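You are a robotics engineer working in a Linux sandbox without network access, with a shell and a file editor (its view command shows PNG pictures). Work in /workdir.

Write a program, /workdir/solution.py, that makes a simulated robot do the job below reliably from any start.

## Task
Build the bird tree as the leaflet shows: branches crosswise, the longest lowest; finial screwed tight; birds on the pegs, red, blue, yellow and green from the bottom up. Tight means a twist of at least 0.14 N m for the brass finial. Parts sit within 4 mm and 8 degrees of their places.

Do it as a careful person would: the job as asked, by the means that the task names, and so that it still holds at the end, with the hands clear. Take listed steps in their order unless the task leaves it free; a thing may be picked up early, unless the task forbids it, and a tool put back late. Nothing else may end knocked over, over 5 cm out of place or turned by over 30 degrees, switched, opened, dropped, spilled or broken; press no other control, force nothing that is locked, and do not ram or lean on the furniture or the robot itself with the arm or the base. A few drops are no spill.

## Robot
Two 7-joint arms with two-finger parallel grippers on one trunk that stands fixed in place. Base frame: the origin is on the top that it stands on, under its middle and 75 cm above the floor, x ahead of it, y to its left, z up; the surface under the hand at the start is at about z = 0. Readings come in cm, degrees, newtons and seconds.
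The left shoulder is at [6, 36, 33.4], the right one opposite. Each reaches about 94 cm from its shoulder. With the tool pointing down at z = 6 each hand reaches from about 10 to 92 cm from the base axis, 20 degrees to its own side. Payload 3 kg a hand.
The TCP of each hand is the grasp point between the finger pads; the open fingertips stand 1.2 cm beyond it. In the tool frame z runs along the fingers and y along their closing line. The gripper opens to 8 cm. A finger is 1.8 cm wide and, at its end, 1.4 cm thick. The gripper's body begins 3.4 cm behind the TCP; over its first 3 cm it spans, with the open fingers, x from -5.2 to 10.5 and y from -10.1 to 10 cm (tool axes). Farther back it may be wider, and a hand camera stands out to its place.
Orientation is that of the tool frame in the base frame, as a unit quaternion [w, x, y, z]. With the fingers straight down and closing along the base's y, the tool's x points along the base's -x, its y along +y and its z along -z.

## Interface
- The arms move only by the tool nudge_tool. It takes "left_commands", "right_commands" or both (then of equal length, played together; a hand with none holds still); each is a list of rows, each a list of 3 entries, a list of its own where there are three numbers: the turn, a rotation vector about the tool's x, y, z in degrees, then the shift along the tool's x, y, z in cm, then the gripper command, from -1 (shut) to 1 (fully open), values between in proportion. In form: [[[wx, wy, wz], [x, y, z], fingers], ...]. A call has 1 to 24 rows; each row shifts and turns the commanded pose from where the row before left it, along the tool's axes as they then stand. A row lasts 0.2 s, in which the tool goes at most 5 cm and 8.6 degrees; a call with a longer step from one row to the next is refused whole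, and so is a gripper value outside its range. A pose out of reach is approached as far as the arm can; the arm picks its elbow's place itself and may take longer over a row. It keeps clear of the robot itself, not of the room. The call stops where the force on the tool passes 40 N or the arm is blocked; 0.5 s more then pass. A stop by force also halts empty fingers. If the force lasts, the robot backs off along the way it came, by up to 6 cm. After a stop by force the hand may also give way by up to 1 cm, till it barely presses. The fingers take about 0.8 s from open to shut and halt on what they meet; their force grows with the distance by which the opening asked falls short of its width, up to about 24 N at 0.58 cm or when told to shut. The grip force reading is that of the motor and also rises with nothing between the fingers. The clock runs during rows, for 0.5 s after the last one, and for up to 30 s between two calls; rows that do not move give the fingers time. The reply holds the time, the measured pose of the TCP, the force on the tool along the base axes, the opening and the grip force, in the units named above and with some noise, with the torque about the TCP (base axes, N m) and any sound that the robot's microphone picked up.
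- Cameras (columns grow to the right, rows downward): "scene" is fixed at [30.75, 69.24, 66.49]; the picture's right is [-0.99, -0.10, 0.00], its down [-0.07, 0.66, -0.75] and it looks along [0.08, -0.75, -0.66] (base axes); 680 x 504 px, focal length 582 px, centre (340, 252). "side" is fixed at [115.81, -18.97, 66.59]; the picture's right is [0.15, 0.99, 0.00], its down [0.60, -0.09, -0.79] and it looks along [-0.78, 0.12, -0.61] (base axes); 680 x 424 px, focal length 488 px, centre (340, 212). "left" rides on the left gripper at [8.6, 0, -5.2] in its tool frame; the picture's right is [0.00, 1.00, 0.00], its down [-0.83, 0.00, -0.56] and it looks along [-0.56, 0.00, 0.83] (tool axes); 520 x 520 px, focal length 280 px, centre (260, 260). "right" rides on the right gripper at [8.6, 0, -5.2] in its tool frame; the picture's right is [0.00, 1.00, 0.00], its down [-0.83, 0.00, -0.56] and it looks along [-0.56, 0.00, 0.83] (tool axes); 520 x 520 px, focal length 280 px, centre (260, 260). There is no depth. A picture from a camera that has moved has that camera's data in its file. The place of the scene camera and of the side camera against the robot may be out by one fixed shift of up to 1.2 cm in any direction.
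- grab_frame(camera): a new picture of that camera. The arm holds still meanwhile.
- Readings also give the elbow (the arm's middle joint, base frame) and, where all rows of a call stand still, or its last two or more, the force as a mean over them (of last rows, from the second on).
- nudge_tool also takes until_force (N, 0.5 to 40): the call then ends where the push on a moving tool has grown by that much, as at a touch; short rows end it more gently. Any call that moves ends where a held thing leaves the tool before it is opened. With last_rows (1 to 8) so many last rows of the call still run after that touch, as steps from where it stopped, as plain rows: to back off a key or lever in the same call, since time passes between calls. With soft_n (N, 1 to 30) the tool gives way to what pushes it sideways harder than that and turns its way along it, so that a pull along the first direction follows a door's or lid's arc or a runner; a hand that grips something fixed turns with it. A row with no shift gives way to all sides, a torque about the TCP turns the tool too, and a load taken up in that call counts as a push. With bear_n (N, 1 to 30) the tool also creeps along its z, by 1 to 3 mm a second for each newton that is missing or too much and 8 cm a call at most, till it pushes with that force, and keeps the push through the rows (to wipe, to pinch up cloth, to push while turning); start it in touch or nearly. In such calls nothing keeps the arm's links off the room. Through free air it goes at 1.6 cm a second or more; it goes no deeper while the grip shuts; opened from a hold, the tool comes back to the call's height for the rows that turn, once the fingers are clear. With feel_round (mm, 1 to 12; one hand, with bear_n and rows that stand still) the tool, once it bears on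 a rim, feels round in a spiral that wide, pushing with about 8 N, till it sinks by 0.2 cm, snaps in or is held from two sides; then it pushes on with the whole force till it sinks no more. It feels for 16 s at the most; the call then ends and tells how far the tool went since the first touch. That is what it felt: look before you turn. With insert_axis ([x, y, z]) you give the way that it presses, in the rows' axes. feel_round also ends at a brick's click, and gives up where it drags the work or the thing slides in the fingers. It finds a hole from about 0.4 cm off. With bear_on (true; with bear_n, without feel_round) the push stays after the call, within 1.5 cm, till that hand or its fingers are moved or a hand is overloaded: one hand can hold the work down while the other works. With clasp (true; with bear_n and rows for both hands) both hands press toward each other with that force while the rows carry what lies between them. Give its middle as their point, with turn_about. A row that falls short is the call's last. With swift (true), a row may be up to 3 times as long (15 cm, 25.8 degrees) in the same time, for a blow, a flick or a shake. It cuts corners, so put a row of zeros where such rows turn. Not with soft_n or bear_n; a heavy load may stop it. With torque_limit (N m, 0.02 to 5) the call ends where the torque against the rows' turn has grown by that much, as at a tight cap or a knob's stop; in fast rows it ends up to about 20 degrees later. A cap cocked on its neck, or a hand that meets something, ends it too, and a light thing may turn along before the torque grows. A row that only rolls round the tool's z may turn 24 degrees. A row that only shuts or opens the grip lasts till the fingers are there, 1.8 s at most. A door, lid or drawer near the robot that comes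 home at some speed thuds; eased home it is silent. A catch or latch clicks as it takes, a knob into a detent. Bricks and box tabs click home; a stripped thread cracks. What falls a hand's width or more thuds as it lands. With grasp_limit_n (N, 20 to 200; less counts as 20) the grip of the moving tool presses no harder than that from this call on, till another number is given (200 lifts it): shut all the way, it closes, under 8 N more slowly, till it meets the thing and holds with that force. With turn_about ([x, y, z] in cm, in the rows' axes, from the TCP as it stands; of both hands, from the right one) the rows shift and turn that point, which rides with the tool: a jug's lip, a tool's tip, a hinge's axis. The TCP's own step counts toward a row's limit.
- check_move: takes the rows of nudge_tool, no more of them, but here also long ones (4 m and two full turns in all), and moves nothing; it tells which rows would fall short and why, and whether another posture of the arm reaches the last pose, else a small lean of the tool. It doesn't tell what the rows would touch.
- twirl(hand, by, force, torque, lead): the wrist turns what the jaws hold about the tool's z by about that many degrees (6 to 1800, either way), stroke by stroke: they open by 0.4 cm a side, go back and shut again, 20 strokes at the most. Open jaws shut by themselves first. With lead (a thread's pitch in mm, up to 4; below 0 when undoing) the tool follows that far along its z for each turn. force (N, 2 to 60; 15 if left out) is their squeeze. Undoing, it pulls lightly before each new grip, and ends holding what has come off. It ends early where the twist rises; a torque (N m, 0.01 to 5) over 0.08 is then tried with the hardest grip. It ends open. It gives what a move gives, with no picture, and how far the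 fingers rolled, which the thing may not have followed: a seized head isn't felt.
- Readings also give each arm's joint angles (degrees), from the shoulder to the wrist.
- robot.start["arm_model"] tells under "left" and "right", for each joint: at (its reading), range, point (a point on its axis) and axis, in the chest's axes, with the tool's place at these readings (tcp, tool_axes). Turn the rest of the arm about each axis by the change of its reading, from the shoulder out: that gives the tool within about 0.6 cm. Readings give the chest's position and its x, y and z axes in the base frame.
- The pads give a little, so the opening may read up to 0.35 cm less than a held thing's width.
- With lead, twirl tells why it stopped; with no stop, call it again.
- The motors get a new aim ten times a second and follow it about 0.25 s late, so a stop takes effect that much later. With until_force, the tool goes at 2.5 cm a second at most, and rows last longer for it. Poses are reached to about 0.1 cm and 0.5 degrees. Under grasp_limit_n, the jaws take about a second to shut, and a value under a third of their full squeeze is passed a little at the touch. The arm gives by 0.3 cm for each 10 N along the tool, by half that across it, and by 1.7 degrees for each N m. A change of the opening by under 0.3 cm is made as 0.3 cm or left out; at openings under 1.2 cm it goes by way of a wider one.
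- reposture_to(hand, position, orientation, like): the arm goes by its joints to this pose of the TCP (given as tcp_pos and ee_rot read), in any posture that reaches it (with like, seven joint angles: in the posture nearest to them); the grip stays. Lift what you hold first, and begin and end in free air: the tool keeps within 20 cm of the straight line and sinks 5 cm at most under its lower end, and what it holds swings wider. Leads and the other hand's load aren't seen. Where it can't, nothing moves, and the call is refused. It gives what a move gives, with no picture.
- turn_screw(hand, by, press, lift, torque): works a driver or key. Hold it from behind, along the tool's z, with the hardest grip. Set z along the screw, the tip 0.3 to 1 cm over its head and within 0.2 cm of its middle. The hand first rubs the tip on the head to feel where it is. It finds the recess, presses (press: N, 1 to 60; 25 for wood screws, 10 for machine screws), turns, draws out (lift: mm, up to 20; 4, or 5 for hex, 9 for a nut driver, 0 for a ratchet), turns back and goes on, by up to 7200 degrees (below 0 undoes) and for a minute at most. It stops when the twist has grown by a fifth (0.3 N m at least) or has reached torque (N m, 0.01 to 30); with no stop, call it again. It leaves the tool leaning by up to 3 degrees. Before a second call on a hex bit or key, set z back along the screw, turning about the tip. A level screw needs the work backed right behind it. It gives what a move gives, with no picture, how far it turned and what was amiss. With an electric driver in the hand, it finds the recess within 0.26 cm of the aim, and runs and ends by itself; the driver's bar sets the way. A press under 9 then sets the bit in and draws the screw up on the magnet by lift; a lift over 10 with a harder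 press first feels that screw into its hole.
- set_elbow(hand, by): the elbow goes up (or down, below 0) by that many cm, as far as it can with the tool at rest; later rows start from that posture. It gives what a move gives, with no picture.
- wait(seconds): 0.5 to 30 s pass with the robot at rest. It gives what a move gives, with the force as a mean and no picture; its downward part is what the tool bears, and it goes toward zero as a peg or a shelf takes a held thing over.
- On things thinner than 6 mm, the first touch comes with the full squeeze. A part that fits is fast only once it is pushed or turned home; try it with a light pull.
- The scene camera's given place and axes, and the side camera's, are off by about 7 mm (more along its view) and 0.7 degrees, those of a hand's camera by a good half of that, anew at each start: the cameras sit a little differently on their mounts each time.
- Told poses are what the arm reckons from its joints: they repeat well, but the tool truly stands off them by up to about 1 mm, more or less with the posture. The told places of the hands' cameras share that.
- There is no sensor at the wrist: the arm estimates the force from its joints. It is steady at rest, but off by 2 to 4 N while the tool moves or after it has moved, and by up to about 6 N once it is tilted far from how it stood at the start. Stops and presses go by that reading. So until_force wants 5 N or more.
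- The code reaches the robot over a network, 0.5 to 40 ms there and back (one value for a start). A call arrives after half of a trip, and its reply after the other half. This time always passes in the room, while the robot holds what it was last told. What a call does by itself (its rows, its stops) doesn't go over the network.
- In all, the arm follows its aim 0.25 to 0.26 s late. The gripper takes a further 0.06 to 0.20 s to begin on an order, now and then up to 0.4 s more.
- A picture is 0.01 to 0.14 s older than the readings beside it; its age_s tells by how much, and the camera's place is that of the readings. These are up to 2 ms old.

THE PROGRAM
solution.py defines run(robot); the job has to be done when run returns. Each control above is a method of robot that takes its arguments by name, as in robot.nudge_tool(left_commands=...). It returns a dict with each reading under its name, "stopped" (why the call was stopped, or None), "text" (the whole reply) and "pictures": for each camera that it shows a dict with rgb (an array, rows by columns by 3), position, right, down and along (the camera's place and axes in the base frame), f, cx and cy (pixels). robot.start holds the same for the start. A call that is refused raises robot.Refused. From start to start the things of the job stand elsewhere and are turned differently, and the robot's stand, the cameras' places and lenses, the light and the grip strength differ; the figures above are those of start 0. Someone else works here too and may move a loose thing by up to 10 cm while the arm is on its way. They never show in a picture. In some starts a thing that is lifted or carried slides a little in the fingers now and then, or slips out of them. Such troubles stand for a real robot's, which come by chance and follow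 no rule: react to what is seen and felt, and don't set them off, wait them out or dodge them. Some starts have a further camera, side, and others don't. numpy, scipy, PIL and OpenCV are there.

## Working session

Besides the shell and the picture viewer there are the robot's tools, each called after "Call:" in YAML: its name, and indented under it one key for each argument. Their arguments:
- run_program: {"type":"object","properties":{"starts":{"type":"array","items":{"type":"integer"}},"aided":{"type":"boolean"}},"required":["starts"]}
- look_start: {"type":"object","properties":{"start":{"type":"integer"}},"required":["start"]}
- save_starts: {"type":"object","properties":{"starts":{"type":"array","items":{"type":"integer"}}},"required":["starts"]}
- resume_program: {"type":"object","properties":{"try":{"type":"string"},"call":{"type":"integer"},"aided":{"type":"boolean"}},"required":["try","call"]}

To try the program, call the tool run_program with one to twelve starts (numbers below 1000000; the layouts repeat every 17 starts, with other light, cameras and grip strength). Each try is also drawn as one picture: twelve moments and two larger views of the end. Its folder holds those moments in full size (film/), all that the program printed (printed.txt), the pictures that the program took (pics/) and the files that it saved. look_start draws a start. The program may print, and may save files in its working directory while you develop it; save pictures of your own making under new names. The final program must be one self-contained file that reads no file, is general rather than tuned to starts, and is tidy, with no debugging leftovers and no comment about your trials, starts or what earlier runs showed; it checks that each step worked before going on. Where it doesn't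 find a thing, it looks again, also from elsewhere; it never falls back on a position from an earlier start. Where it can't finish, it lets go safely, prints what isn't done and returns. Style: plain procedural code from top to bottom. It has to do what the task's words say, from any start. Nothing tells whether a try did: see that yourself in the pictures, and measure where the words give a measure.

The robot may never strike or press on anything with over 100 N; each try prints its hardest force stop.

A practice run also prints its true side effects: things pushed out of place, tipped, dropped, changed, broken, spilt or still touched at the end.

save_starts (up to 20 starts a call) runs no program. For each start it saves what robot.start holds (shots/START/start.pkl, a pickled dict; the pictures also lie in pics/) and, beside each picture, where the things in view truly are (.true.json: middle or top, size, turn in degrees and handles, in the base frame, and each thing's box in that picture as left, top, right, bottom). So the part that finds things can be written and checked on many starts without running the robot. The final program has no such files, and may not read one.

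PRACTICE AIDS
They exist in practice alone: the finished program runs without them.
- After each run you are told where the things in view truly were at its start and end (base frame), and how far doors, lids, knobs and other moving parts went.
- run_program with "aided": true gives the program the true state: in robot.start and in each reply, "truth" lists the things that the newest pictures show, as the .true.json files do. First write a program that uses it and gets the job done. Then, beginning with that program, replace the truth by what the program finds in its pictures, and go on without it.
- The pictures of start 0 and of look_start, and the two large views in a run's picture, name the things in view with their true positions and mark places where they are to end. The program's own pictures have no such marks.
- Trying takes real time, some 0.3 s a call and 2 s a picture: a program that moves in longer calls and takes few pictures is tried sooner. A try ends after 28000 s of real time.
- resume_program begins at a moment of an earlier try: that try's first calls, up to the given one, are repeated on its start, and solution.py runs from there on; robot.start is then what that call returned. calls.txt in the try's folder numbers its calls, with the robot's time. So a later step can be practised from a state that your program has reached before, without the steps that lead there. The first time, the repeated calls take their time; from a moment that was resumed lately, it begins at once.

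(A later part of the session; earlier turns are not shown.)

```bash
cd /workdir && cat dev/hooks.py mk.sh; grep -n "" runs/048_start134/log.txt | sed -n '1,2000p' | awk 'NR>0' | tail -n 170 | cut -c1-220
```

```text
# ======== practice hooks
import pickle as _pk, time as _tm, os as _os, traceback as _tb
np.set_printoptions(precision=2, suppress=True, linewidth=200)
_D = SimpleNamespace(n=0, k=0, truth={}, t0=_tm.time(), log=open('log.txt', 'w'), quiet=0)
_LIMIT = 5400
def _say(*a): print(f"[{_D.n} {job.now['time']:.0f}s]", *a, file=_D.log, flush=True)
class _Proxy:
    def __init__(s, r, start): s._r, s.start, s.Refused = r, start, r.Refused
    def __getattr__(s, name):
        def f(**kw):
            if _tm.time() - _D.t0 > _LIMIT: raise RuntimeError('practice time limit')
            try: r = getattr(s._r, name)(**kw); _D.n += 1
            except s.Refused as e:
                _say('   REFUSED', name, str(e)[:90], kw.get('hand'), np.round(kw.get('like', 0)), 'from', posture(kw['hand']).round() if 'hand' in kw else ''); raise
            if r.get('truth'): _D.truth = r['truth']
            heard = [l for l in r['text'].split('\n') if 'heard' in l or 'leant' in l or 'struck' in l or l.startswith(('stopped:', 'fingers rolled'))]
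            if name == 'twirl': _say('   twirl', kw['by'], r.get('stopped'), tool_pose(kw['hand'])[2, 3].round(2), r[kw['hand'] + '_tcp_pos'], r[kw['hand'] + '_width'])
            if r.get('stopped') or heard: _say('   !', name, (r.get('stopped') or '')[:110], heard or '')
            return r
        return f
def _true(part, pose):
    T = _D.truth.get('things', []) if isinstance(_D.truth, dict) else _D.truth
    if not T or pose is None: return ''
    off = {'stem': (0, 0, 10), 'branch': (0, 0, .925), 'finial': (0, 0, 1.5), None: (0, 0, 2.6)}.get(part.kind, (-.39, 0, 1.86) if part.kind in BIRD_COLOURS else (0, 0, 1.6))
    c = apply(pose, np.array([off]))[0]; t = min(T, key=lambda t: norm(c - t['centre']))
    if norm(c - t['centre']) > 1.5: return ''
    return f"err{c - t['centre']} l{lean_of(pose):.1f}/{t['tilt']} h{heading_of(pose[:, 0]):.0f}/{t['yaw']}"
def _desc(T):
    T = inv(job.site) @ T
    return f"({T[0,3]:.1f} {T[1,3]:.1f} {T[2,3]:.1f} h{heading_of(np.cross(T[:3,1],[0,0,-1])):.0f} t{np.degrees(np.arctan2(-T[2,0],-T[2,2])):.0f} r{np.degrees(np.arcsin(T[2,1])):.0f})"
def _overlay(shape, seen, v, covers, size=260):
    c = apply(seen, shape.middle[None])[0]; half = min(norm(shape.corners - shape.middle, axis=1).max() * 1.3, 12)
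    x = project(v, c[None], np.eye(4))[0]; w = min(half / max(c[2], 1) * v.focal, 260); k = size / 2 / w
    if w == 260: x = v.centre
    A = np.array([[k, 0, size / 2 - k * x[0]], [0, k, size / 2 - k * x[1]]])
    im = cv2.warpAffine(v.rgb, A, (size, size), flags=cv2.INTER_CUBIC); im = (255 * (np.clip(im, 0, 255) / 255) ** .75).astype(np.uint8)
    p, n, wt, o = visible_edges(shape, v, seen, covers)
    for q, oo in zip(project(v, p, inv(seen)) @ A[:, :2].T + A[:, 2], o):
        cv2.circle(im, tuple(int(a) for a in np.rint(q * 8)), 4, (0, 255, 255) if oo else (255, 0, 255), -1, cv2.LINE_AA, 3)
    return im
def _state(): return {k: v for k, v in vars(job).items() if k not in ('robot', 'debug_fits', 'debug_plan', 'worked_out', 'now')}
def _pic(tag, part, poses, views):
    _os.makedirs('ov', exist_ok=True); _D.k += 1
    ims = [_overlay(part.shape, inv(eye_of(v)) @ P, v, covers_for(part, P)(v)) for P, v in zip(poses, views)]
    cv2.imwrite(f'ov/{_D.n:04d}_{tag}_{part.kind}.jpg', np.hstack(ims)[..., ::-1])
def _keep(tag, part, views, **more):
    "the inputs of a fit, to repeat it offline"
    _os.makedirs('fits', exist_ok=True)
    slim = [{k: (x.astype(np.uint8) if k == 'rgb' else x) for k, x in vars(v).items() if k != 'kinds'} for v in views]
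    for s, v in zip(slim, views): s['rgb'] = cv2.imencode('.png', np.clip(np.rint(v.rgb), 0, 255).astype(np.uint8))[1]
    parts = [{k: x for k, x in vars(p).items() if k != 'shape'} for p in job.parts]
    _pk.dump(dict(views=slim, parts=parts, index=[p is part for p in job.parts].index(True), site=job.site, lens=job.lens, cast=job.cast, leaflet=job.leaflet,
                  base=job.base.pose, truth=_D.truth, now={k: v for k, v in job.now.items() if k != 'pictures'}, **more), open(f'fits/{_D.n:04d}_{tag}.pkl', 'wb'))
def _wrap(name):
    def deco(g):
        f = globals()[name]; globals()[name] = lambda *a, **k: g(f, *a, **k)
    return deco
def _checkpoint(tag):
    _os.makedirs('ck', exist_ok=True)
    now = {k: v for k, v in job.now.items() if k != 'pictures'}
    grasps = {id(p.shape): vars(p.shape).pop('grasps', None) for p in job.parts[::-1] if hasattr(p.shape, 'grasps')}
    _pk.dump((_state(), now, {k: v for k, v in job.robot.start.items() if k != 'pictures'}), open(f'ck/{_D.n}.pkl', 'wb'))
    for p in job.parts:
        if grasps.get(id(p.shape)) is not None: p.shape.grasps = grasps[id(p.shape)]
    _say(tag)
@_wrap('install')
def _(f, part):
    _checkpoint(f'=== {part.name} ' + ('lost' if part.pose is None else f'{(inv(job.site) @ part.pose)[:3, 3]} lean {lean_of(part.pose):.0f}') + f' real {_tm.time() - _D.t0:.0f}')
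    return f(part)
@_wrap('next_to_take')
def _(f, part):
    r = f(part)
    if r is not part or part.cramped: _say('  TIGHT', r.name, part.cramped)
    return r
@_wrap('choose_grasp')
def _(f, part, *a, **k):
    t = _tm.time(); h, g = f(part, *a, **k)
    if h is None: _say('  no grasp')
    else: _say(f'  grasp {h} w{g.width:.1f} g{g.cost:.1f} {_desc(part.pose @ g.taken)} [{_tm.time() - t:.0f}s]')
    return h, g
_fits = []
@_wrap('settled')
def _(f, *a, **k):
    r = f(*a, **k); _fits.append(r[1]); return r
@_wrap('refit')
def _(f, part, views, *a):
    P = part.pose; _fits.clear(); _keep('refit', part, views); r = f(part, views, *a)
    _say(f'  refit {part.name} q{_fits[0]:.2f}/{max(_fits):.2f}', 'LOST' if part.pose is None else f'moved {(centre_of(part.shape, part.pose) - centre_of(part.shape, P))} rot {norm(rotation_between(P, part.pose)):.0f}', _true(part, part.pose))
    _pic('refit', part, [P if part.pose is None else part.pose] * len(views), views); return r
@_wrap('fit_in_hand')
def _(f, part, views):
    P = part.in_hand; _keep('hand', part, views); q = f(part, views)
    _say(f'  in hand q{q:.2f} w{job.now[part.hand + "_width"]} d{(centre_of(part.shape, part.in_hand) - centre_of(part.shape, P))} r{rotation_between(inv(part.in_hand), inv(P))}', _true(part, views[-1].tool @ part.in_hand))
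    _pic('hand', part, [v.tool @ part.in_hand for v in views], views); return q
@_wrap('fit_mate')
def _(f, part, views):
    m = mate_of(part); P = m.pose; _keep('mate', part, views); q = f(part, views); tip = np.array([[0, 0, 20. * (m.kind == 'stem') + 4 * (m.kind is None)]])
    _say(f'  mate q{q:.2f} d{(apply(m.pose, tip) - apply(P, tip))[0]} r{rotation_between(P, m.pose)}', _true(m, m.pose))
    _pic('mate', m, [m.pose] * len(views), views); return q
@_wrap('straighten')
def _(f, part, pose):
    _checkpoint(f'  STRAIGHTEN {part.name} {twist_of(pose):.1f}'); return f(part, pose)
@_wrap('pose_on_seat')
def _(f, part, views, *a):
    _keep('seat', part, views); g = globals(); fp = g['fit_pose']; got = []
    g['fit_pose'] = lambda *a, **k: (got.append(fp(*a, **k)), got[-1])[1]
    r = f(part, views, *a); g['fit_pose'] = fp; P, q = next((x for x in got if x[0] is r), got[1]); seat = mate_of(part).pose @ inv(mate_of(part).seat) @ part.seat
    _say(f'  seated {r is not None} tw{twist_of(P):.1f} q{q:.2f} d{centre_of(part.shape, P) - centre_of(part.shape, seat)} r{rotation_between(seat, P)}', _true(part, P))
    _pic('seat', part, [P] * len(views), views); return r
@_wrap('feel_to')
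def _(f, hand, goal, *a):
    r = f(hand, goal, *a); _say(f'  feel {_desc(goal)} short {r:.2f} off {(tool_pose(hand) - goal)[:3, 3]} F {job.now[hand + "_ft_force"]} w{job.now[hand + "_width"]}'); return r
@_wrap('mount')
def _(f, part):
    _checkpoint('  mount'); return f(part)
@_wrap('choose_seat')
def _(f, part, *a, **k):
    s, d = f(part, *a, **k); _say('  seat', None if s is None else f'{_desc(s @ inv(part.in_hand))} drop {d:.1f}'); return s, d
_print = print
def print(*a, **k):
    if 'test drop' not in str(a): _print(*a, **k)
    if 'file' not in k: _say('  SETBACK', *a)
@_wrap('branch_sag')
def _(f, part, seat, view):
    _keep('sag', part, [view], seat=seat); r = f(part, seat, view); _say(f'  sag {r:.2f}'); return r
@_wrap('fit_at')
def _(f, *a, **k):
    r = f(*a, **k); job.debug_fits = getattr(job, 'debug_fits', []) + [r]; return r
@_wrap('find_parts')
def _(f, views, least, *a, **k):
    lost = [p for p in job.parts if p.pose is None]; job.debug_fits = []; t = _tm.time(); f(views, least, *a, **k)
    if 0 < len(lost) < 8:
        _say('  find', [(p.name, 'no' if p.pose is None else f'{(inv(job.site) @ p.pose)[:3, 3]} {_true(p, p.pose)}') for p in lost], sorted([round(float(x[1]), 2) for x in job.debug_fits])[::-1][:4], f'[{_tm.time() - t:.0f}s]')
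        for p in lost:
            if p.pose is not None: vs = best_views(centre_of(p.shape, p.pose), views); _pic('find', p, [p.pose] * len(vs), vs)
@_wrap('look_over')
def _(f):
    _checkpoint('=== look over'); return f()
for _n in ('put_down', 'search', 'screw_tight'):
    @_wrap(_n)
    def _(f, part, *a, _n=_n):
        _say(' ', _n); r = f(part, *a); _say(' ', _n, 'done', r, '' if part.hand is None else tool_pose(part.hand)[:3, 3]); return r
_run = run
def run(robot):
    try:
        if 'arm_model' in robot.start and robot.start['time'] == 0 or not _RESUME: _run(_Proxy(robot, robot.start))
        else:
            state, now, start = _pk.load(open('/workdir/runs/%s/ck/%d.pkl' % _RESUME, 'rb'))
            vars(job).update(state); job.now = now; job.robot = _Proxy(robot, start); _D.n = _RESUME[1]; job.worked_out = {}; job.failed = []; job.tried = None; job.base.seat = job.site
            for p in job.parts:
                p.cramped = p.askew = False; p.shallow = getattr(p, 'shallow', False)
                if p.built and not hasattr(p, 'seat'): p.seat = p.pose
            g = globals(); g['wake_up'] = lambda r: None; g['prepare'] = lambda: None
            g['experiment']() if 'experiment' in g else _run(None)
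    except Exception: _say(_tb.format_exc()); raise
    finally: _say('END real', round(_tm.time() - _D.t0), 'cpu', round(_tm.process_time()), 'MB', __import__('resource').getrusage(0).ru_maxrss // 1024, [p.name for p in job.parts if not p.built])
def _one_thread():
    import ctypes
    cv2.setNumThreads(1)
        for f in ('scipy_openblas_set_num_threads64_', 'scipy_openblas_set_num_threads', 'openblas_set_num_threads'):
            if hasattr(ctypes.CDLL(lib), f): getattr(ctypes.CDLL(lib), f)(1)
try: _one_thread()
except Exception: pass
#!/bin/bash
# mk.sh [run call [experiment.py]]  builds solution.py with practice hooks
cd /workdir
(for f in src/*.py; do cat $f; echo; done; if [ -n "$1" ]; then echo "_RESUME=('$1',$2)"; else echo "_RESUME=None"; fi; cat dev/hooks.py $3) > solution.py
python -c "import ast;ast.parse(open('solution.py').read())" && python -m pyflakes solution.py 2>/dev/null | grep -v "redefinition of unused '_'" | head
40:[165 239s]   in hand q0.72 w1.72 d[-0.   -0.01  0.03] r[-0.06  0.27  0.07] 
41:[165 239s]   mount
42:[165 239s]   seat (-0.0 3.3 8.9 h-89 t-30 r0) drop 6.0
43:[175 250s]   in hand q0.72 w1.72 d[-0.07 -0.    0.1 ] r[ 0.08 -1.22  0.08] 
44:[175 250s]   mate q0.63 d[-0.04 -0.01 -0.01] r[-0.47  0.15  0.64] 
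45:[175 250s]   seat (-0.1 3.2 8.9 h-89 t-31 r0) drop 6.0
46:[179 258s]   feel (-0.0 3.3 21.7 h-89 t-31 r0) short 0.00 off [ 0.06  0.06 -0.1 ] F [-2.8, 0.5, 2.2] w1.72
47:[180 258s]   in hand q0.76 w1.72 d[-0.03  0.    0.02] r[-0.04  0.03 -0.02] 
48:[181 264s]   feel (-0.1 3.2 14.9 h-89 t-31 r0) short 0.00 off [0.04 0.06 0.04] F [-2.5, -1.2, 4.2] w1.72
49:[189 271s]   mate q0.71 d[0.23 0.   0.01] r[ 0.5   0.41 -0.79] 
50:[189 271s]   seated True tw-88.4 q0.68 d[ 0.01 -0.04 -0.01] r[0.   0.14 1.44] 
51:[189 271s] === spacer 2 [-10.5   19.66   1.2 ] lean 0 real 551
52:[189 271s]   grasp left w3.0 g0.3 (-10.5 19.7 3.5 h150 t-7 r0) [4s]
53:[197 285s]   refit spacer 2 q0.88/0.88 moved [0.02 0.02 0.  ] rot 0 
54:[197 285s]   grasp left w3.0 g0.3 (-10.5 19.7 3.5 h150 t-8 r-0) [1s]
55:[199 291s]   feel (-10.5 19.7 3.5 h150 t-8 r-0) short 0.00 off [ 0.09 -0.01  0.  ] F [1.1, 0.2, -0.3] w4.81
56:[202 293s]   in hand q0.76 w2.77 d[-0.13  0.01 -0.13] r[0.19 1.35 0.19] 
57:[202 293s]   mount
58:[202 293s]   seat None
59:[202 293s]   put_down
60:[205 296s]    ! nudge_tool stopped in row 8 (left hand): the force on the tool changed by as much as was asked; the commanded pose now li 
61:[205 298s]   feel (-9.1 14.0 3.4 h-180 t-6 r0) short 0.15 off [ 0.08 -0.01  0.13] F [1.0, 1.1, 0.4] w2.77
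62:[207 302s]   put_down done None 
63:[207 302s]   grasp right w3.0 g0.5 (-8.9 14.4 3.8 h-90 t-45 r0) [3s]
64:[218 319s]   refit spacer 2 q0.80/0.80 moved [ 0.14 -0.04 -0.  ] rot 30 
65:[218 319s]   grasp right w3.0 g0.5 (-8.8 14.4 3.8 h-90 t-45 r0) [1s]
66:[220 324s]   feel (-8.8 14.4 3.8 h-90 t-45 r0) short 0.00 off [-0.01  0.02 -0.  ] F [-1.9, 0.1, 4.4] w4.83
67:[223 326s]   in hand q0.60 w2.73 d[ 0.02 -0.02  0.02] r[-0.03 -0.39 -0.12] 
68:[223 326s]   mount
69:[223 326s]   seat (0.1 0.5 10.8 h-91 t-45 r1) drop 3.0
70:[229 332s]   in hand q0.58 w2.73 d[-0.05  0.01  0.02] r[0.44 1.02 0.63] 
71:[229 332s]   mate q0.65 d[-0.02 -0.03 -0.02] r[-0.03  0.11  0.05] 
72:[229 332s]   seat (0.1 0.4 10.9 h-91 t-44 r2) drop 3.0
73:[233 341s]   feel (0.3 0.4 22.7 h-91 t-44 r2) short 0.00 off [-0.02  0.03  0.09] F [-1.2, -0.2, 5.7] w2.73
74:[234 341s]   in hand q0.59 w2.73 d[-0.04 -0.    0.03] r[-0.22  0.4  -0.37] 
75:[236 349s]   feel (0.2 0.4 13.9 h-91 t-44 r2) short 0.00 off [-0.1   0.14 -0.03] F [-2.5, 0.4, 4.0] w2.73
76:[243 356s]   mate q0.55 d[-0.13  0.04  0.01] r[-0.06 -0.08  0.46] 
77:[243 356s]   seated True tw-0.1 q0.70 d[ 0.04 -0.04 -0.02] r[ 0.41 -0.74  0.  ] 
78:[243 356s] === 20 cm branch [ -0.23 -24.49   1.19] lean 0 real 707
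79:[243 356s]   grasp right w1.8 g1.1 (-0.2 -27.7 2.9 h90 t-30 r-0) [2s]
80:[251 368s]   refit 20 cm branch q0.74/0.74 moved [0.03 0.08 0.03] rot 0 
81:[251 368s]   grasp right w1.8 g1.1 (-0.2 -27.6 2.9 h90 t-30 r-0) [1s]
82:[253 374s]   feel (-0.2 -27.6 2.9 h90 t-30 r-0) short 0.00 off [ 0.04 -0.05 -0.02] F [0.2, -2.9, 1.5] w3.63
83:[256 376s]   in hand q0.75 w1.72 d[-0.04 -0.02  0.04] r[-0.08  0.26  0.06] 
84:[256 376s]   mount
85:[256 376s]   seat (3.2 0.1 13.1 h-179 t-31 r-0) drop 2.0
86:[264 385s]   in hand q0.69 w1.72 d[-0.04  0.01  0.06] r[ 0.35  0.9  -0.02] 
87:[264 385s]   mate q0.63 d[-0.09 -0.01  0.02] r[-0.04 -0.87 -0.01] 
88:[264 385s]   seat (3.3 0.0 13.3 h-179 t-29 r0) drop 2.0
89:[268 393s]   feel (3.3 0.1 21.9 h-179 t-29 r0) short 0.00 off [ 0.04 -0.04  0.02] F [-1.1, 0.7, 2.1] w1.72
90:[269 393s]   in hand q0.70 w1.72 d[-0.01 -0.01 -0.  ] r[ 0.11 -0.03  0.13] 
91:[270 399s]   feel (3.3 0.1 15.3 h-179 t-29 r0) short 0.00 off [0.05 0.01 0.04] F [-2.6, 0.2, 1.4] w1.72
92:[279 407s]   mate q0.54 d[ 0.01  0.26 -0.06] r[-0.5   0.3   1.34] 
93:[279 407s]   seated True tw179.1 q0.63 d[-0.03  0.    0.02] r[-3.49  0.15 -3.21] 
94:[279 407s] === spacer 3 [12.59 35.86  1.2 ] lean 0 real 801
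95:[279 407s]   grasp left w3.0 g0.1 (12.6 35.8 2.9 h90 t-7 r0) [3s]
96:[288 422s]   refit spacer 3 q0.83/0.83 moved [ 0.03 -0.02  0.  ] rot 0 
97:[288 422s]   grasp left w3.0 g0.1 (12.6 35.8 2.9 h90 t-7 r0) [2s]
98:[290 427s]   feel (12.6 35.8 2.9 h90 t-7 r0) short 0.00 off [ 0.08 -0.   -0.01] F [0.5, -0.6, 0.1] w4.77
99:[293 430s]   in hand q0.75 w3.0 d[0.   0.01 0.02] r[0.09 0.65 0.35] 
100:[293 430s]   mount
101:[293 430s]   seat (0.0 0.2 14.0 h62 t-6 r0) drop 6.0
102:[300 438s]   in hand q0.73 w3.0 d[ 0.01 -0.01  0.01] r[-0.35 -0.23  0.03] 
103:[300 438s]   mate q0.67 d[ 0.02 -0.04  0.03] r[ 0.04 -0.32 -0.22] 
104:[300 438s]   seat (0.1 0.1 14.1 h61 t-7 r0) drop 6.0
105:[304 446s]   feel (0.1 0.2 21.7 h61 t-7 r0) short 0.00 off [ 0.01 -0.05 -0.  ] F [0.3, -0.5, 0.7] w3.0
106:[305 446s]   in hand q0.69 w3.0 d[-0.    0.01  0.  ] r[0.17 0.08 0.16] 
107:[306 448s]   feel (0.1 0.2 20.1 h61 t-7 r0) short 0.00 off [-0.01 -0.05 -0.05] F [0.6, 0.3, 0.5] w3.0
108:[322 466s]   mate q0.61 d[ 0.01 -0.02 -0.01] r[ 0.02  0.74 -1.33] 
109:[322 466s]   seated True tw-0.4 q0.77 d[ 0.04 -0.04  0.02] r[ 0.61 -0.26 -0.  ] 
110:[322 466s] === 15 cm branch [  5.03 -31.98   1.26] lean 1 real 890
111:[322 466s]   grasp right w2.8 g0.3 (5.0 -32.0 3.0 h-90 t-19 r-1) [1s]
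112:[330 478s]   refit 15 cm branch q0.75/0.75 moved [-0.01 -0.02 -0.04] rot 2 
113:[330 478s]   grasp right w2.8 g0.3 (5.0 -32.0 2.9 h-90 t-20 r1) [1s]
114:[332 483s]   feel (5.0 -32.0 2.9 h-90 t-20 r1) short 0.00 off [ 0.   -0.02  0.02] F [-2.3, 0.4, 4.0] w4.62
115:[335 486s]   in hand q0.63 w2.73 d[ 0.01 -0.03  0.06] r[1.58 0.26 0.53] 
116:[335 486s]   mount
117:[335 486s]   seat (0.0 0.2 17.3 h-89 t-20 r2) drop 3.0
118:[341 493s]   in hand q0.58 w2.73 d[ 0.01 -0.01 -0.01] r[0.45 0.3  0.11] 
119:[341 493s]   mate q0.60 d[-0.04  0.06 -0.05] r[-0.08 -0.03  0.72] 
120:[341 493s]   seat (0.0 0.2 17.3 h-89 t-20 r3) drop 3.0
121:[345 501s]   feel (0.1 0.3 21.7 h-89 t-20 r3) short 0.00 off [ 0.1   0.05 -0.01] F [-2.0, 0.9, 3.6] w2.69
122:[346 501s]   in hand q0.64 w2.69 d[-0.06  0.01  0.15] r[-0.2  -0.27  0.11] 
123:[347 503s]   feel (0.0 0.3 20.3 h-89 t-20 r3) short 0.00 off [0.15 0.04 0.03] F [-1.1, 0.1, 3.0] w2.69
124:[356 513s]   mate q0.58 d[-0.02  0.01 -0.01] r[-0.67 -0.64  0.61] 
125:[356 513s]   seated True tw89.9 q0.62 d[0.03 0.   0.01] r[ 1.18 -1.08 -1.7 ] 
126:[356 513s] === spacer 4 [13.12 15.03  1.2 ] lean 0 real 980
127:[356 513s]   grasp right w3.0 g0.1 (13.1 15.1 2.9 h-120 t-15 r0) [3s]
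128:[362 522s]   refit spacer 4 q0.74/0.74 moved [-0.04  0.02  0.  ] rot 0 
129:[362 522s]   grasp right w3.0 g0.1 (13.1 15.1 2.9 h-120 t-15 r0) [1s]
130:[364 528s]   feel (13.1 15.1 2.9 h-120 t-15 r0) short 0.00 off [-0.01 -0.04 -0.05] F [-2.0, -0.6, 2.4] w4.87
131:[367 530s]   in hand q0.70 w2.96 d[ 0.02 -0.01  0.07] r[-0.03  0.58  0.09] 
132:[367 530s]   mount
133:[367 530s]   seat (0.0 0.2 18.2 h-119 t-16 r-1) drop 2.0
134:[372 537s]   in hand q0.69 w2.96 d[ 0.03 -0.01 -0.01] r[0.   0.1  0.14] 
135:[372 537s]   mate q0.62 d[ 0.03 -0.02  0.07] r[ 0.61  0.32 -1.42] 
136:[372 537s]   seat (0.0 0.3 18.3 h-120 t-15 r-0) drop 2.0
137:[376 545s]   feel (0.1 0.3 21.7 h-120 t-15 r-0) short 0.00 off [ 0.05  0.1  -0.01] F [-1.6, -0.6, 3.3] w2.96
138:[377 545s]   in hand q0.70 w2.96 d[ 0.01  0.01 -0.  ] r[0.06 0.11 0.11] 
139:[378 547s]   feel (0.1 0.3 20.3 h-120 t-15 r-0) short 0.00 off [0.03 0.12 0.04] F [-1.8, -0.7, 4.0] w2.96
140:[386 555s]   mate q0.52 d[-0.01  0.02 -0.04] r[-0.18 -0.23 -0.36] 
141:[386 555s]   seated True tw-0.8 q0.70 d[ 0.03 -0.03  0.02] r[ 1.12 -0.25 -0.  ] 
142:[386 555s] === 12 cm branch [ 15.07 -10.39   0.73] lean 24 real 1069
143:[386 555s]   grasp right w2.8 g0.7 (15.6 -10.4 2.3 h-101 t-14 r15) [1s]
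144:[392 563s]   refit 12 cm branch q0.32/0.73 moved [ 0.46 -0.04 -0.61] rot 21 
145:[392 563s]   no grasp
146:[392 563s]   SETBACK 12 cm branch: it lies otherwise than it did
147:[392 563s]   grasp right w0.4 g5.0 (15.5 -15.3 2.6 h176 t-4 r0) [2s]
148:[398 571s]   refit 12 cm branch q0.72/0.72 moved [ 0.02  0.02 -0.05] rot 3 
149:[398 571s]   grasp right w0.4 g5.0 (15.4 -15.3 2.6 h175 t-1 r-0) [0s]
150:[400 576s]   feel (15.4 -15.3 2.6 h175 t-1 r-0) short 0.00 off [-0.02  0.02  0.  ] F [-1.4, -1.3, 1.8] w2.16
151:[403 578s]   in hand q0.62 w0.27 d[ 0.4  -0.08  0.25] r[ 1.93 -1.62 -4.82] 
152:[403 578s]   mount
153:[403 578s]   seat (5.0 0.4 22.4 h-94 t-3 r2) drop 0.0
154:[410 585s]   in hand q0.75 w0.27 d[ 0.04 -0.03 -0.01] r[-0.7   1.96 -0.66] 
155:[410 585s]   mate q0.52 d[ 0.06 -0.02  0.12] r[0.17 0.56 2.2 ] 
156:[410 585s]   seat (5.0 0.3 22.5 h-95 t-1 r2) drop 0.0
157:[414 593s]   feel (5.0 0.3 22.7 h-95 t-1 r2) short 0.00 off [-0.05 -0.03 -0.03] F [-1.1, -1.3, 2.1] w0.27
158:[415 593s]   in hand q0.62 w0.27 d[-0.   -0.   -0.09] r[-1.19  0.28 -0.23] 
159:[416 594s]   feel (5.0 0.3 22.5 h-95 t-1 r2) short 0.00 off [-0.06 -0.02 -0.04] F [-1.5, -0.7, 1.8] w0.27
160:[426 605s]   mate q0.63 d[-0.04  0.06 -0.07] r[-0.33 -0.52 -1.89] 
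161:[426 605s]   seated True tw-178.8 q0.58 d[-0.01 -0.05 -0.08] r[-2.92 -0.27  2.03] 
162:[426 605s] === finial [ 1.   21.07  1.2 ] lean 0 real 1153
163:[426 605s]   grasp right w2.4 g0.4 (1.0 21.1 2.9 h-120 t0 r0) [2s]
164:[434 615s]   refit finial q0.83/0.83 moved [-0.09 -0.    0.  ] rot 0 
165:[434 615s]   grasp right w2.4 g0.4 (0.9 21.1 2.9 h-120 t0 r0) [1s]
166:[436 620s]   feel (0.9 21.1 2.9 h-120 t0 r0) short 0.00 off [ 0.04 -0.01  0.04] F [0.9, -0.8, 1.6] w4.18
167:[439 622s]   in hand q0.83 w2.42 d[ 0.04 -0.01  0.05] r[ 0.25 -0.01  0.06] 
168:[439 622s]   mount
169:[439 622s]   seat (0.1 0.4 22.8 h-105 t-1 r0) drop 0.0
170:[440 622s]    ! reposture_to stopped (right hand): the held thing left the tool; the commanded pose is now the measured one 
171:[440 625s]   SETBACK finial: stopped (right hand): the held thing left the tool; the commanded pose is now the measured one
172:[441 626s]   search
173:[458 651s]   find [('finial', '[ 3.37 19.83  1.2 ] ')] [0.69, 0.69] [1s]
174:[458 651s]   search done None 
175:[458 651s]   grasp right w2.4 g0.4 (3.4 19.8 2.9 h-75 t0 r0) [2s]
176:[463 658s]   refit finial q0.82/0.82 moved [ 0.01 -0.03  0.  ] rot 0 
177:[463 658s]   grasp right w2.4 g0.4 (3.4 19.8 2.9 h-75 t0 r0) [1s]
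178:[465 664s]   feel (3.4 19.8 2.9 h-75 t0 r0) short 0.00 off [-0.04 -0.   -0.04] F [0.4, 0.4, 3.0] w4.3
179:[468 666s]   in hand q0.85 w2.39 d[ 0.06 -0.02  0.1 ] r[-0.7  -0.26 -0.15] 
180:[468 666s]   mount
181:[468 666s]   seat (0.1 0.4 22.8 h-106 t-1 r-1) drop 0.0
182:[474 673s]   in hand q0.85 w2.39 d[-0.01  0.    0.02] r[-0.02  0.1   0.09] 
183:[474 673s]   mate q0.58 d[-0.08 -0.15  0.03] r[ 0.3  -0.39  0.54] 
184:[474 673s]   seat (-0.0 0.3 22.8 h-105 t-1 r-1) drop 0.0
185:[478 679s]   feel (-0.0 0.3 23.2 h-105 t-1 r-1) short 0.00 off [ 0.04 -0.01  0.14] F [-0.4, -1.1, 3.4] w2.39
186:[479 679s]   in hand q0.67 w2.39 d[ 0.01 -0.    0.01] r[-0.44  0.63  0.34] 
187:[480 679s]    ! nudge_tool stopped in row 3 (right hand): the force on the tool changed by as much as was asked; the commanded pose now l 
188:[480 681s]   feel (-0.0 0.3 22.8 h-105 t-1 r-1) short 0.55 off [0.11 0.02 0.54] F [-0.2, -0.5, 3.5] w2.39
189:[480 681s]   screw_tight
190:[481 681s]    twirl 720 None 23.38 [52.63, -16.63, 23.22] 3.78
191:[481 681s]    ! twirl  ['fingers rolled: 720.0']
192:[482 731s]    twirl 720 None 23.22 [52.54, -16.68, 23.18] 3.78
193:[482 731s]    ! twirl  ['fingers rolled: 720.0']
194:[483 782s]    twirl 720 None 23.18 [52.53, -16.73, 23.23] 3.76
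195:[483 782s]    ! twirl  ['fingers rolled: 720.0']
196:[484 833s]    twirl 720 the grip shut on nothing 23.23 [52.41, -16.74, 25.11] 0.0
197:[484 833s]    ! twirl the grip shut on nothing ['fingers rolled: 287.0', 'stopped: the grip shut on nothing']
198:[486 870s]   feel (0.1 0.3 23.0 h-105 t-1 r-1) short 0.00 off [ 0.01  0.03 -0.  ] F [-2.3, -1.3, 2.7] w3.59
199:[487 870s]    twirl 720 the grip shut on nothing 22.98 [52.44, -16.9, 25.12] 0.0
200:[487 870s]    ! twirl the grip shut on nothing ['fingers rolled: 453.0', 'stopped: the grip shut on nothing']
201:[488 926s]   SETBACK finial: it slipped out of the fingers
202:[488 926s]   search
203:[504 942s]   find [('finial', 'no')] [0.67, 0.0, 0.0, 0.0] [1s]
204:[533 976s]    ! reposture_to stopped (right hand): the force on the tool passed its limit at 68 N (the readings are from after the stop); t 
205:[542 986s]   find [('finial', 'no')] [0.2, 0.0, 0.0, 0.0] [2s]
206:[603 1056s]   find [('finial', 'no')] [0.24, 0.0, 0.0, 0.0] [1s]
207:[603 1056s]   SETBACK Giving up: the finial was not found.
208:[606 1063s]   SETBACK Not done: finial, first red bird, second red bird, first blue bird, second blue bird, first yellow bird, second yellow bird, first green bird, second green bird.
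209:[606 1063s] END real 2679 cpu 128 MB 421 ['finial', 'first red bird', 'second red bird', 'first blue bird', 'second blue bird', 'first yellow bird', 'second yellow bird', 'first green bird', 'second green bird']
```

```bash
cd /workdir && for d in runs/040_* runs/044_* runs/048_* runs/035_*; do [ -f $d/log.txt ] && echo "$(basename $d) $(grep -E '^\[[0-9]+ [0-9]+s\]    twirl' $d/log.txt | sed -E 's/.*twirl (-?[0-9]+) (.*) ([0-9.]+) \[([0-9.-]+), ([0-9.-]+), ([0-9.]+)\] ([0-9.]+)/\3>\6/' | tr '\n' ' ') | $(grep -E "fingers rolled" $d/log.txt | sed -E "s/.*rolled: ([0-9.-]+).*/\1/" | tr '\n' ' ')"; done; sed -n '528,536p' runs/048_start134/calls.txt | cut -c1-400
```

```text
040_start110 23.03>22.82 22.82>22.71 22.71>22.47  | 720.0 720.0 675.0 
040_start111 23.28>22.98 22.98>22.88 22.88>22.75 22.75>22.73  | 720.0 720.0 720.0 12.0 
040_start112 23.07>22.91 22.91>22.63 22.63>22.42 22.42>22.4  | 720.0 720.0 720.0 51.0 
040_start113 23.12>22.79 22.69>22.66 22.96>22.81 22.81>22.68 22.68>22.47 22.47>22.44  | 160.0 720.0 720.0 720.0 720.0 9.0 
040_start114 23.03>22.81 22.81>22.68 22.68>22.48 22.48>22.43  | 720.0 720.0 720.0 173.0 
040_start115 23.34>23.1 23.1>22.89 22.89>22.69 22.69>22.67  | 720.0 720.0 720.0 18.0 
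040_start116 22.99>22.8 22.8>22.6 22.6>22.42 22.42>22.36  | 720.0 720.0 720.0 165.0 
040_start117 23.31>23.08 23.08>22.87 22.87>22.72 22.72>22.7  | 720.0 720.0 720.0 28.0 
040_start118 23.05>22.82 22.82>22.62 22.62>22.53 22.53>22.5  | 720.0 720.0 720.0 32.0 
040_start119 22.98>22.74 22.74>22.54 22.54>22.3  | 720.0 720.0 677.0 
040_start120 23.35>23.13 23.13>22.91 22.91>22.9 22.9>22.89  | 720.0 720.0 720.0 12.0 
040_start121 23.02>22.82 22.82>22.63 22.63>22.53 22.53>22.5  | 720.0 720.0 720.0 18.0 
044_start122 22.97>22.78 22.78>22.45 22.45>22.18 22.18>22.13  | 720.0 720.0 720.0 12.0 
044_start123  | 
044_start124  | 
044_start125 23.01>22.69 22.69>22.44 22.44>22.26  | 720.0 720.0 693.0 
044_start126 23.02>22.81 22.81>22.58 22.58>22.37 22.37>22.35  | 720.0 720.0 720.0 52.0 
044_start127 23.07>22.76 22.76>22.52 22.52>22.3 22.3>22.29  | 720.0 720.0 720.0 30.0 
044_start128 23.31>23.14 23.14>23.12 23.12>22.99 22.99>23.0  | 720.0 720.0 720.0 11.0 
044_start129 22.98>22.72 22.72>22.5 22.5>22.32  | 720.0 720.0 707.0 
044_start130 23.08>22.8 22.8>22.64 22.64>22.55 22.55>22.53  | 720.0 720.0 720.0 12.0 
044_start131 22.96>22.74 22.74>22.53 22.53>22.36 22.36>22.34  | 720.0 720.0 720.0 12.0 
044_start132 23.02>22.79 22.79>22.66 22.66>22.46  | 720.0 720.0 683.0 
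044_start133 23.05>22.77 22.77>22.57 22.57>22.39 22.39>22.38  | 720.0 720.0 720.0 2.0 
048_start123 23.48>23.4 23.4>23.18 23.18>22.99  | 720.0 720.0 683.0 
048_start124 22.97>22.78 22.78>22.57 22.57>22.43 22.43>22.39  | 720.0 720.0 720.0 2.0 
048_start134 23.38>23.22 23.22>23.18 23.18>23.23 23.23>25.11 22.98>25.12  | 720.0 720.0 720.0 287.0 453.0 
048_start135 22.99>22.75 22.75>22.54 22.54>22.35 22.35>22.34  | 720.0 720.0 720.0 45.0 
048_start136 23.0>22.71 22.71>22.61 22.61>22.36  | 720.0 720.0 682.0 
048_start137 23.31>23.07 23.07>22.88 22.88>22.82 22.82>22.8  | 720.0 720.0 720.0 12.0 
048_start138 23.05>22.76 22.76>22.49 22.49>22.2 22.2>22.18  | 720.0 720.0 720.0 2.0 
048_start139 23.08>22.91 22.91>22.65 22.65>22.54 22.54>22.51  | 720.0 720.0 720.0 12.0 
048_start140 23.25>23.0 23.0>22.82 22.82>22.59 22.59>22.6  | 720.0 720.0 720.0 3.0 
048_start141 23.04>22.91 22.91>22.71 22.71>22.57 22.57>22.74 22.74>22.73  | 720.0 720.0 720.0 581.0 422.0 
048_start142 23.08>22.82 22.82>22.62 22.62>22.47 22.47>22.51  | 720.0 720.0 720.0 34.0 
048_start143 22.96>22.77 22.77>22.59 22.59>22.48 22.48>22.46  | 720.0 720.0 720.0 12.0 
035_start85 23.03>22.72 22.72>22.48 22.48>22.37  | 720.0 720.0 683.0 
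035_start86 23.32>23.11 23.11>23.0 23.0>22.95 22.95>22.97  | 720.0 720.0 720.0 238.0 
035_start87 22.97>22.78 22.78>22.66 22.66>22.44 22.44>22.51  | 720.0 720.0 720.0 12.0 
035_start88 23.02>22.79 22.79>22.65 22.65>22.41 22.41>22.38  | 720.0 720.0 720.0 34.0 
035_start89 23.03>22.89 22.89>22.69 22.69>22.42 22.42>22.4  | 720.0 720.0 720.0 34.0 
035_start91 23.38>23.16 23.16>23.0 23.0>22.8 22.8>22.84 22.84>22.87 22.87>22.8  | 720.0 720.0 720.0 720.0 720.0 179.0 
035_start93 23.04>22.83 22.83>22.59 22.59>22.38 22.38>22.37  | 720.0 720.0 720.0 27.0 
035_start94  | 
035_start95 23.52>23.28 23.28>23.1 23.1>22.85 22.85>22.8  | 720.0 720.0 720.0 34.0 
035_start96 23.02>22.84 22.84>22.67 22.67>22.48 22.48>22.56  | 720.0 720.0 720.0 160.0 
035_start98 23.04>22.82 22.82>22.63 22.63>22.43 22.43>22.39  | 720.0 720.0 720.0 28.0 
035_start99 23.18>22.92 22.92>22.7 22.7>22.55 22.55>22.57  | 720.0 720.0 720.0 171.0 
528 972.6 s grab_frame
529 973.8 s reposture_to
530 974.7 s reposture_to
531 975.6 s reposture_to
532 976.5 s reposture_to
533 977.4 s reposture_to
534 979.6 s reposture_to
535 979.6 s grab_frame
536 981.1 s reposture_to
```

```bash
cd /workdir && grep -n "first yellow" -A75 runs/048_start136/log.txt | cut -c1-200 | head -150
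```

```text
262:[670 1098s] === first yellow bird [-15.84  36.19   0.  ] lean 0 real 2490
263:[670 1098s]   TIGHT first yellow bird True
264-[670 1098s]   grasp right w2.8 g0.3 (-15.6 36.1 1.8 h160 t-37 r0) [5s]
265:[682 1119s]   refit first yellow bird q0.78/0.78 moved [ 0.02 -0.08  0.  ] rot 0 
266-[682 1119s]   grasp right w2.8 g0.3 (-15.6 36.0 1.8 h152 t-38 r0) [1s]
267-[684 1122s]    ! nudge_tool stopped in row 12 (right hand): the force on the tool changed by as much as was asked; the commanded pose now  
268-[684 1125s]   feel (-15.6 36.0 1.8 h152 t-38 r0) short 1.20 off [0.71 0.19 0.95] F [-0.2, -0.7, 1.2] w4.54
269:[684 1125s]   SETBACK first yellow bird: the hand met something on its way
270:[685 1126s]   TIGHT first yellow bird True
271-[685 1126s]   grasp right w2.8 g0.3 (-15.6 36.0 1.8 h152 t-38 r0) [1s]
272:[690 1132s]   refit first yellow bird q0.68/0.68 moved [0.04 0.08 0.  ] rot 1 
273-[690 1132s]   grasp right w2.8 g0.3 (-15.6 36.0 1.8 h153 t-38 r0) [2s]
274-[693 1135s]    ! nudge_tool stopped in row 13 (right hand): the force on the tool changed by as much as was asked; the commanded pose now  
275-[693 1138s]   feel (-15.6 36.0 1.8 h153 t-38 r0) short 1.16 off [0.61 0.2  0.96] F [0.6, -0.7, 0.5] w4.24
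276:[693 1138s]   SETBACK first yellow bird: the hand met something on its way
277:[694 1140s]   TIGHT first yellow bird True
278-[694 1140s]   no grasp
279:[694 1140s]   SETBACK first yellow bird: there is no room to take it
280-[694 1140s]   search
281:[722 1182s]   find [('first yellow bird', '[-15.85  36.15   0.  ] ')] [0.76, 0.76] [2s]
282-[722 1182s]   search done None 
283:[722 1182s]   TIGHT first yellow bird True
284-[722 1182s]   grasp right w2.8 g0.3 (-15.6 36.0 1.8 h152 t-38 r0) [1s]
285:[728 1191s]   refit first yellow bird q0.79/0.79 moved [ 0.01 -0.03  0.  ] rot 0 
286-[728 1191s]   grasp right w2.8 g0.3 (-15.6 36.0 1.8 h152 t-38 r0) [1s]
287-[731 1194s]    ! nudge_tool stopped in row 12 (right hand): the force on the tool changed by as much as was asked; the commanded pose now  
288-[731 1197s]   feel (-15.6 36.0 1.8 h152 t-38 r0) short 1.21 off [0.7  0.23 0.95] F [1.3, 0.3, 0.0] w4.54
289:[731 1197s]   SETBACK first yellow bird: the hand met something on its way
290:[732 1198s]   TIGHT first yellow bird True
291-[732 1198s]   grasp right w2.8 g0.3 (-15.6 36.0 1.8 h152 t-38 r0) [2s]
292:[737 1204s]   refit first yellow bird q0.78/0.78 moved [-0. -0.  0.] rot 0 
293-[737 1204s]   grasp right w2.8 g0.3 (-15.6 36.0 1.8 h152 t-38 r0) [2s]
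294-[739 1206s]    ! nudge_tool stopped in row 12 (right hand): the force on the tool changed by as much as was asked; the commanded pose now  
295-[739 1209s]   feel (-15.6 36.0 1.8 h152 t-38 r0) short 1.19 off [0.67 0.2  0.96] F [-1.6, 0.9, 0.1] w4.54
296:[739 1209s]   SETBACK first yellow bird: the hand met something on its way
297:[740 1210s]   TIGHT first yellow bird True
298-[740 1210s]   no grasp
299:[740 1210s]   SETBACK first yellow bird: there is no room to take it
300-[740 1210s]   search
301:[768 1253s]   find [('first yellow bird', '[-15.83  36.15   0.  ] ')] [0.73, 0.73] [2s]
302-[768 1253s]   search done None 
303:[768 1253s]   TIGHT first yellow bird True
304-[768 1253s]   grasp right w2.8 g0.3 (-15.6 36.0 1.8 h152 t-38 r0) [1s]
305:[774 1262s]   refit first yellow bird q0.78/0.78 moved [-0.01 -0.01  0.  ] rot 0 
306-[774 1262s]   grasp right w2.8 g0.3 (-15.6 36.0 1.8 h152 t-38 r0) [1s]
307-[776 1264s]    ! nudge_tool stopped in row 12 (right hand): the force on the tool changed by as much as was asked; the commanded pose now  
308-[776 1267s]   feel (-15.6 36.0 1.8 h152 t-38 r0) short 1.16 off [0.64 0.24 0.94] F [-1.0, 0.5, 2.1] w4.24
309:[776 1267s]   SETBACK first yellow bird: the hand met something on its way
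310:[777 1269s]   TIGHT first yellow bird True
311-[777 1269s]   grasp right w2.8 g0.3 (-15.6 36.0 1.8 h152 t-38 r0) [1s]
312:[782 1274s]   refit first yellow bird q0.75/0.75 moved [ 0.02 -0.01  0.  ] rot 0 
313-[782 1274s]   grasp right w2.8 g0.3 (-15.6 36.0 1.8 h152 t-38 r0) [1s]
314-[784 1276s]    ! nudge_tool stopped in row 13 (right hand): the force on the tool changed by as much as was asked; the commanded pose now  
315-[784 1279s]   feel (-15.6 36.0 1.8 h152 t-38 r0) short 1.15 off [0.62 0.22 0.94] F [-1.3, 0.1, 0.6] w4.24
316:[784 1279s]   SETBACK first yellow bird: the hand met something on its way
317:[785 1281s]   TIGHT first yellow bird True
318-[785 1281s]   no grasp
319:[785 1281s]   SETBACK first yellow bird: there is no room to take it
320-[785 1281s]   search
321:[813 1324s]   find [('first yellow bird', '[-15.84  36.12   0.  ] ')] [0.76, 0.76] [2s]
322-[813 1324s]   search done None 
323:[813 1324s]   TIGHT first yellow bird True
324-[813 1324s]   grasp right w2.8 g0.3 (-15.6 36.0 1.8 h152 t-38 r0) [1s]
325:[819 1332s]   refit first yellow bird q0.76/0.76 moved [-0.02 -0.01  0.  ] rot 0 
326-[819 1332s]   grasp right w2.8 g0.3 (-15.6 36.0 1.8 h152 t-38 r0) [1s]
327-[821 1334s]    ! nudge_tool stopped in row 13 (right hand): the force on the tool changed by as much as was asked; the commanded pose now  
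328-[821 1338s]   feel (-15.6 36.0 1.8 h152 t-38 r0) short 1.19 off [0.66 0.22 0.96] F [-2.0, 0.4, -0.9] w4.24
329:[821 1338s]   SETBACK first yellow bird: the hand met something on its way
330-[822 1339s]   grasp right w2.8 g0.3 (-15.6 36.0 1.8 h160 t-37 r0) [1s]
331:[827 1343s]   refit first yellow bird q0.80/0.80 moved [-0.02 -0.01 -0.  ] rot 0 
332-[827 1343s]   no grasp
333:[827 1343s]   SETBACK first yellow bird: it lies otherwise than it did
334:[828 1345s]   TIGHT first yellow bird True
335-[828 1345s]   no grasp
336:[828 1345s]   SETBACK first yellow bird: there is no room to take it
337-[828 1345s]   search
338:[856 1388s]   find [('first yellow bird', '[-15.85  36.14   0.  ] ')] [0.72, 0.72] [2s]
339-[856 1388s]   search done None 
340:[856 1388s]   TIGHT first yellow bird True
341-[856 1388s]   grasp right w2.8 g0.3 (-15.6 36.0 1.8 h152 t-38 r0) [1s]
342:[862 1397s]   refit first yellow bird q0.77/0.77 moved [-0.03 -0.03  0.  ] rot 0 
343-[862 1397s]   grasp right w2.8 g0.3 (-15.6 36.0 1.8 h152 t-38 r0) [1s]
344-[864 1399s]    ! nudge_tool stopped in row 12 (right hand): the force on the tool changed by as much as was asked; the commanded pose now  
345-[864 1402s]   feel (-15.6 36.0 1.8 h152 t-38 r0) short 1.20 off [0.7  0.19 0.95] F [0.3, 0.2, 0.3] w4.54
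346:[864 1402s]   SETBACK first yellow bird: the hand met something on its way
347-[865 1404s]   grasp right w2.8 g0.3 (-15.6 36.0 1.8 h160 t-37 r0) [1s]
348:[870 1409s]   refit first yellow bird q0.80/0.80 moved [ 0.01  0.   -0.  ] rot 0 
349-[870 1409s]   grasp right w2.8 g0.3 (-15.6 36.0 1.8 h160 t-38 r0) [1s]
350-[872 1414s]   feel (-15.6 36.0 1.8 h160 t-38 r0) short 0.00 off [-0.01  0.05 -0.02] F [-0.2, -0.3, 0.4] w4.54
351-[875 1417s]   in hand q0.64 w2.53 d[-0.    0.01 -0.05] r[0.77 0.8  0.21] 
352-[875 1417s]   mount
353-[875 1417s]   seat None
354-[875 1417s]   put_down
355-[881 1424s]   feel (4.1 29.8 3.0 h127 t-37 r1) short 0.00 off [-0.05  0.05 -0.01] F [0.4, -0.4, 1.4] w2.53
356-[883 1428s]   put_down done None 
357-[883 1428s]   grasp right w3.5 g1.4 (4.3 29.7 3.4 h-135 t0 r7) [2s]
358:[889 1436s]   refit first yellow bird q0.82/0.82 moved [-0.03 -0.    0.  ] rot 1 
359-[889 1436s]   grasp right w3.5 g1.4 (4.3 29.7 3.4 h-134 t0 r7) [1s]
360-[891 1442s]   feel (4.3 29.7 3.4 h-134 t0 r7) short 0.00 off [-0.06  0.03 -0.01] F [0.6, -1.3, -0.3] w5.33
361-[894 1444s]   in hand q0.76 w3.3 d[-0.06  0.03 -0.07] r[-0.05  0.56  0.74] 
362-[894 1444s]   mount
363-[894 1444s]   seat (-0.4 -6.4 18.8 h91 t1 r7) drop 0.0
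364-[901 1452s]   in hand q0.71 w3.3 d[ 0.01  0.   -0.02] r[ 0.05  0.42 -0.17] 
365-[901 1452s]   mate q0.72 d[ 0.07  0.12 -0.1 ] r[-0.22  0.81 -0.82] 
366-[901 1452s]   seat (-0.4 -6.3 18.7 h91 t2 r7) drop 0.0
367-[905 1459s]   feel (-0.4 -6.3 18.8 h91 t2 r7) short 0.00 off [-0.02  0.01  0.04] F [-1.2, -0.4, 0.1] w3.3
368-[906 1459s]   in hand q0.51 w3.3 d[-0.01 -0.02 -0.02] r[-0.19  0.53  0.49] 
369-[906 1459s]   sag 0.13
370-[914 1468s]   mate q0.60 d[-0.07 -0.02  0.09] r[ 0.21 -4.62  0.22] 
371-[914 1468s]   seated True tw-0.1 q0.70 d[ 0.1  -0.12  0.  ] r[ 1.39 -2.13 -0.19] 
372-[914 1468s] === second yellow bird [ 5.09 16.18  1.2 ] lean 0 real 3002
373-[914 1468s]   grasp right w3.5 g1.4 (5.2 16.6 3.4 h-173 t-30 r-7) [2s]
374-[922 1478s]   refit second yellow bird q0.74/0.74 moved [-0.12  0.05  0.  ] rot 2 
375-[922 1478s]   grasp right w3.5 g1.4 (5.2 16.8 3.4 h-175 t-30 r-7) [1s]
376-[924 1484s]   feel (5.2 16.8 3.4 h-175 t-30 r-7) short 0.00 off [-0.05  0.05  0.01] F [-2.2, 0.6, -1.4] w5.3
377-[927 1486s]   in hand q0.75 w3.32 d[ 0.   -0.02 -0.01] r[-0.38  0.39 -0.14] 
378-[927 1486s]   mount
379-[927 1486s]   seat (-0.4 6.4 19.2 h-90 t-26 r-7) drop 0.0
380-[933 1492s]   in hand q0.76 w3.32 d[ 0.02  0.   -0.01] r[-0.1   0.26 -0.17] 
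381-[933 1492s]   mate q0.64 d[ 0.05 -0.05  0.13] r[ 0.35 -0.92  0.05] 
382-[933 1492s]   seat (-0.4 6.3 19.4 h-91 t-25 r-7) drop 0.0
383-[937 1499s]   feel (-0.4 6.3 19.5 h-91 t-25 r-7) short 0.00 off [ 0.   -0.09 -0.  ] F [-1.5, 0.9, 0.2] w3.32
384-[938 1499s]   in hand q0.74 w3.32 d[ 0.01  0.01 -0.01] r[-0.22 -0.03 -0.15] 
385-[938 1499s]   sag -0.07
386-[948 1509s]   mate q0.57 d[ 0.05  0.   -0.  ] r[-0.6   4.86  0.01] 
387-[948 1509s]   seated True tw1.8 q0.72 d[ 0.04 -0.09  0.02] r[ 0.28 -0.77  1.77] 
388-[948 1509s] === first green bird [-8.54 26.52  1.2 ] lean 0 real 3075
389-[948 1509s]   grasp right w2.8 g0.3 (-8.3 26.5 3.0 h169 t-30 r0) [2s]
390-[956 1520s]   refit first green bird q0.78/0.78 moved [-0.02 -0.03  0.  ] rot 0 
391-[956 1520s]   grasp right w2.8 g0.3 (-8.4 26.5 3.0 h169 t-22 r0) [1s]
392-[958 1525s]   feel (-8.4 26.5 3.0 h169 t-22 r0) short 0.00 off [0.   0.   0.01] F [-1.4, 0.8, 1.3] w4.52
393-[961 1528s]   in hand q0.79 w2.57 d[-0.02 -0.   -0.05] r[-0.1  -0.25  0.29] 
394-[961 1528s]   mount
395-[961 1528s]   seat (5.0 0.1 22.6 h-180 t-23 r0) drop 0.0
396-[969 1535s]   in hand q0.75 w2.57 d[-0.01 -0.    0.01] r[-0.13 -0.05  0.06] 
397-[969 1535s]   mate q0.61 d[ 0.04 -0.05 -0.13] r[ 0.01  0.11 -0.61] 
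398-[969 1535s]   seat (5.0 -0.1 22.5 h-180 t-23 r-0) drop 0.0
399-[973 1542s]   feel (5.0 -0.1 22.5 h-180 t-23 r-0) short 0.00 off [ 0.02 -0.01  0.03] F [-0.6, -0.9, 0.1] w2.57
400-[974 1542s]   in hand q0.74 w2.57 d[ 0.   -0.    0.01] r[-0.08  0.64  0.21] 
401-[974 1542s]   sag -0.04
402-[988 1558s]   mate q0.67 d[0.12 0.14 0.27] r[ 0.17 -5.37 -0.05] 
403-[988 1558s]   seated True tw0.6 q0.69 d[-0.09 -0.17  0.01] r[ 0.03 -0.28  0.64] 
404-[988 1558s] === second green bird [-0.5  13.51  1.2 ] lean 0 real 3142
405-[988 1558s]   grasp left w2.8 g0.3 (-0.6 13.6 3.0 h-39 t-22 r0) [1s]
406-[1001 1577s]   refit second green bird q0.73/0.73 moved [-0.04 -0.02  0.  ] rot 0 
407-[1001 1577s]   grasp left w2.8 g0.3 (-0.7 13.6 3.0 h-39 t-22 r0) [1s]
408-[1003 1582s]   feel (-0.7 13.6 3.0 h-39 t-22 r0) short 0.00 off [-0.    0.05  0.04] F [2.4, -0.2, 1.1] w4.53
409-[1006 1584s]   in hand q0.66 w2.53 d[-0.02 -0.02 -0.03] r[ 0.38 -0.49 -0.56] 
410-[1006 1584s]   mount
411-[1006 1584s]   seat (-4.6 -0.1 23.2 h22 t-18 r-2) drop 0.0
```

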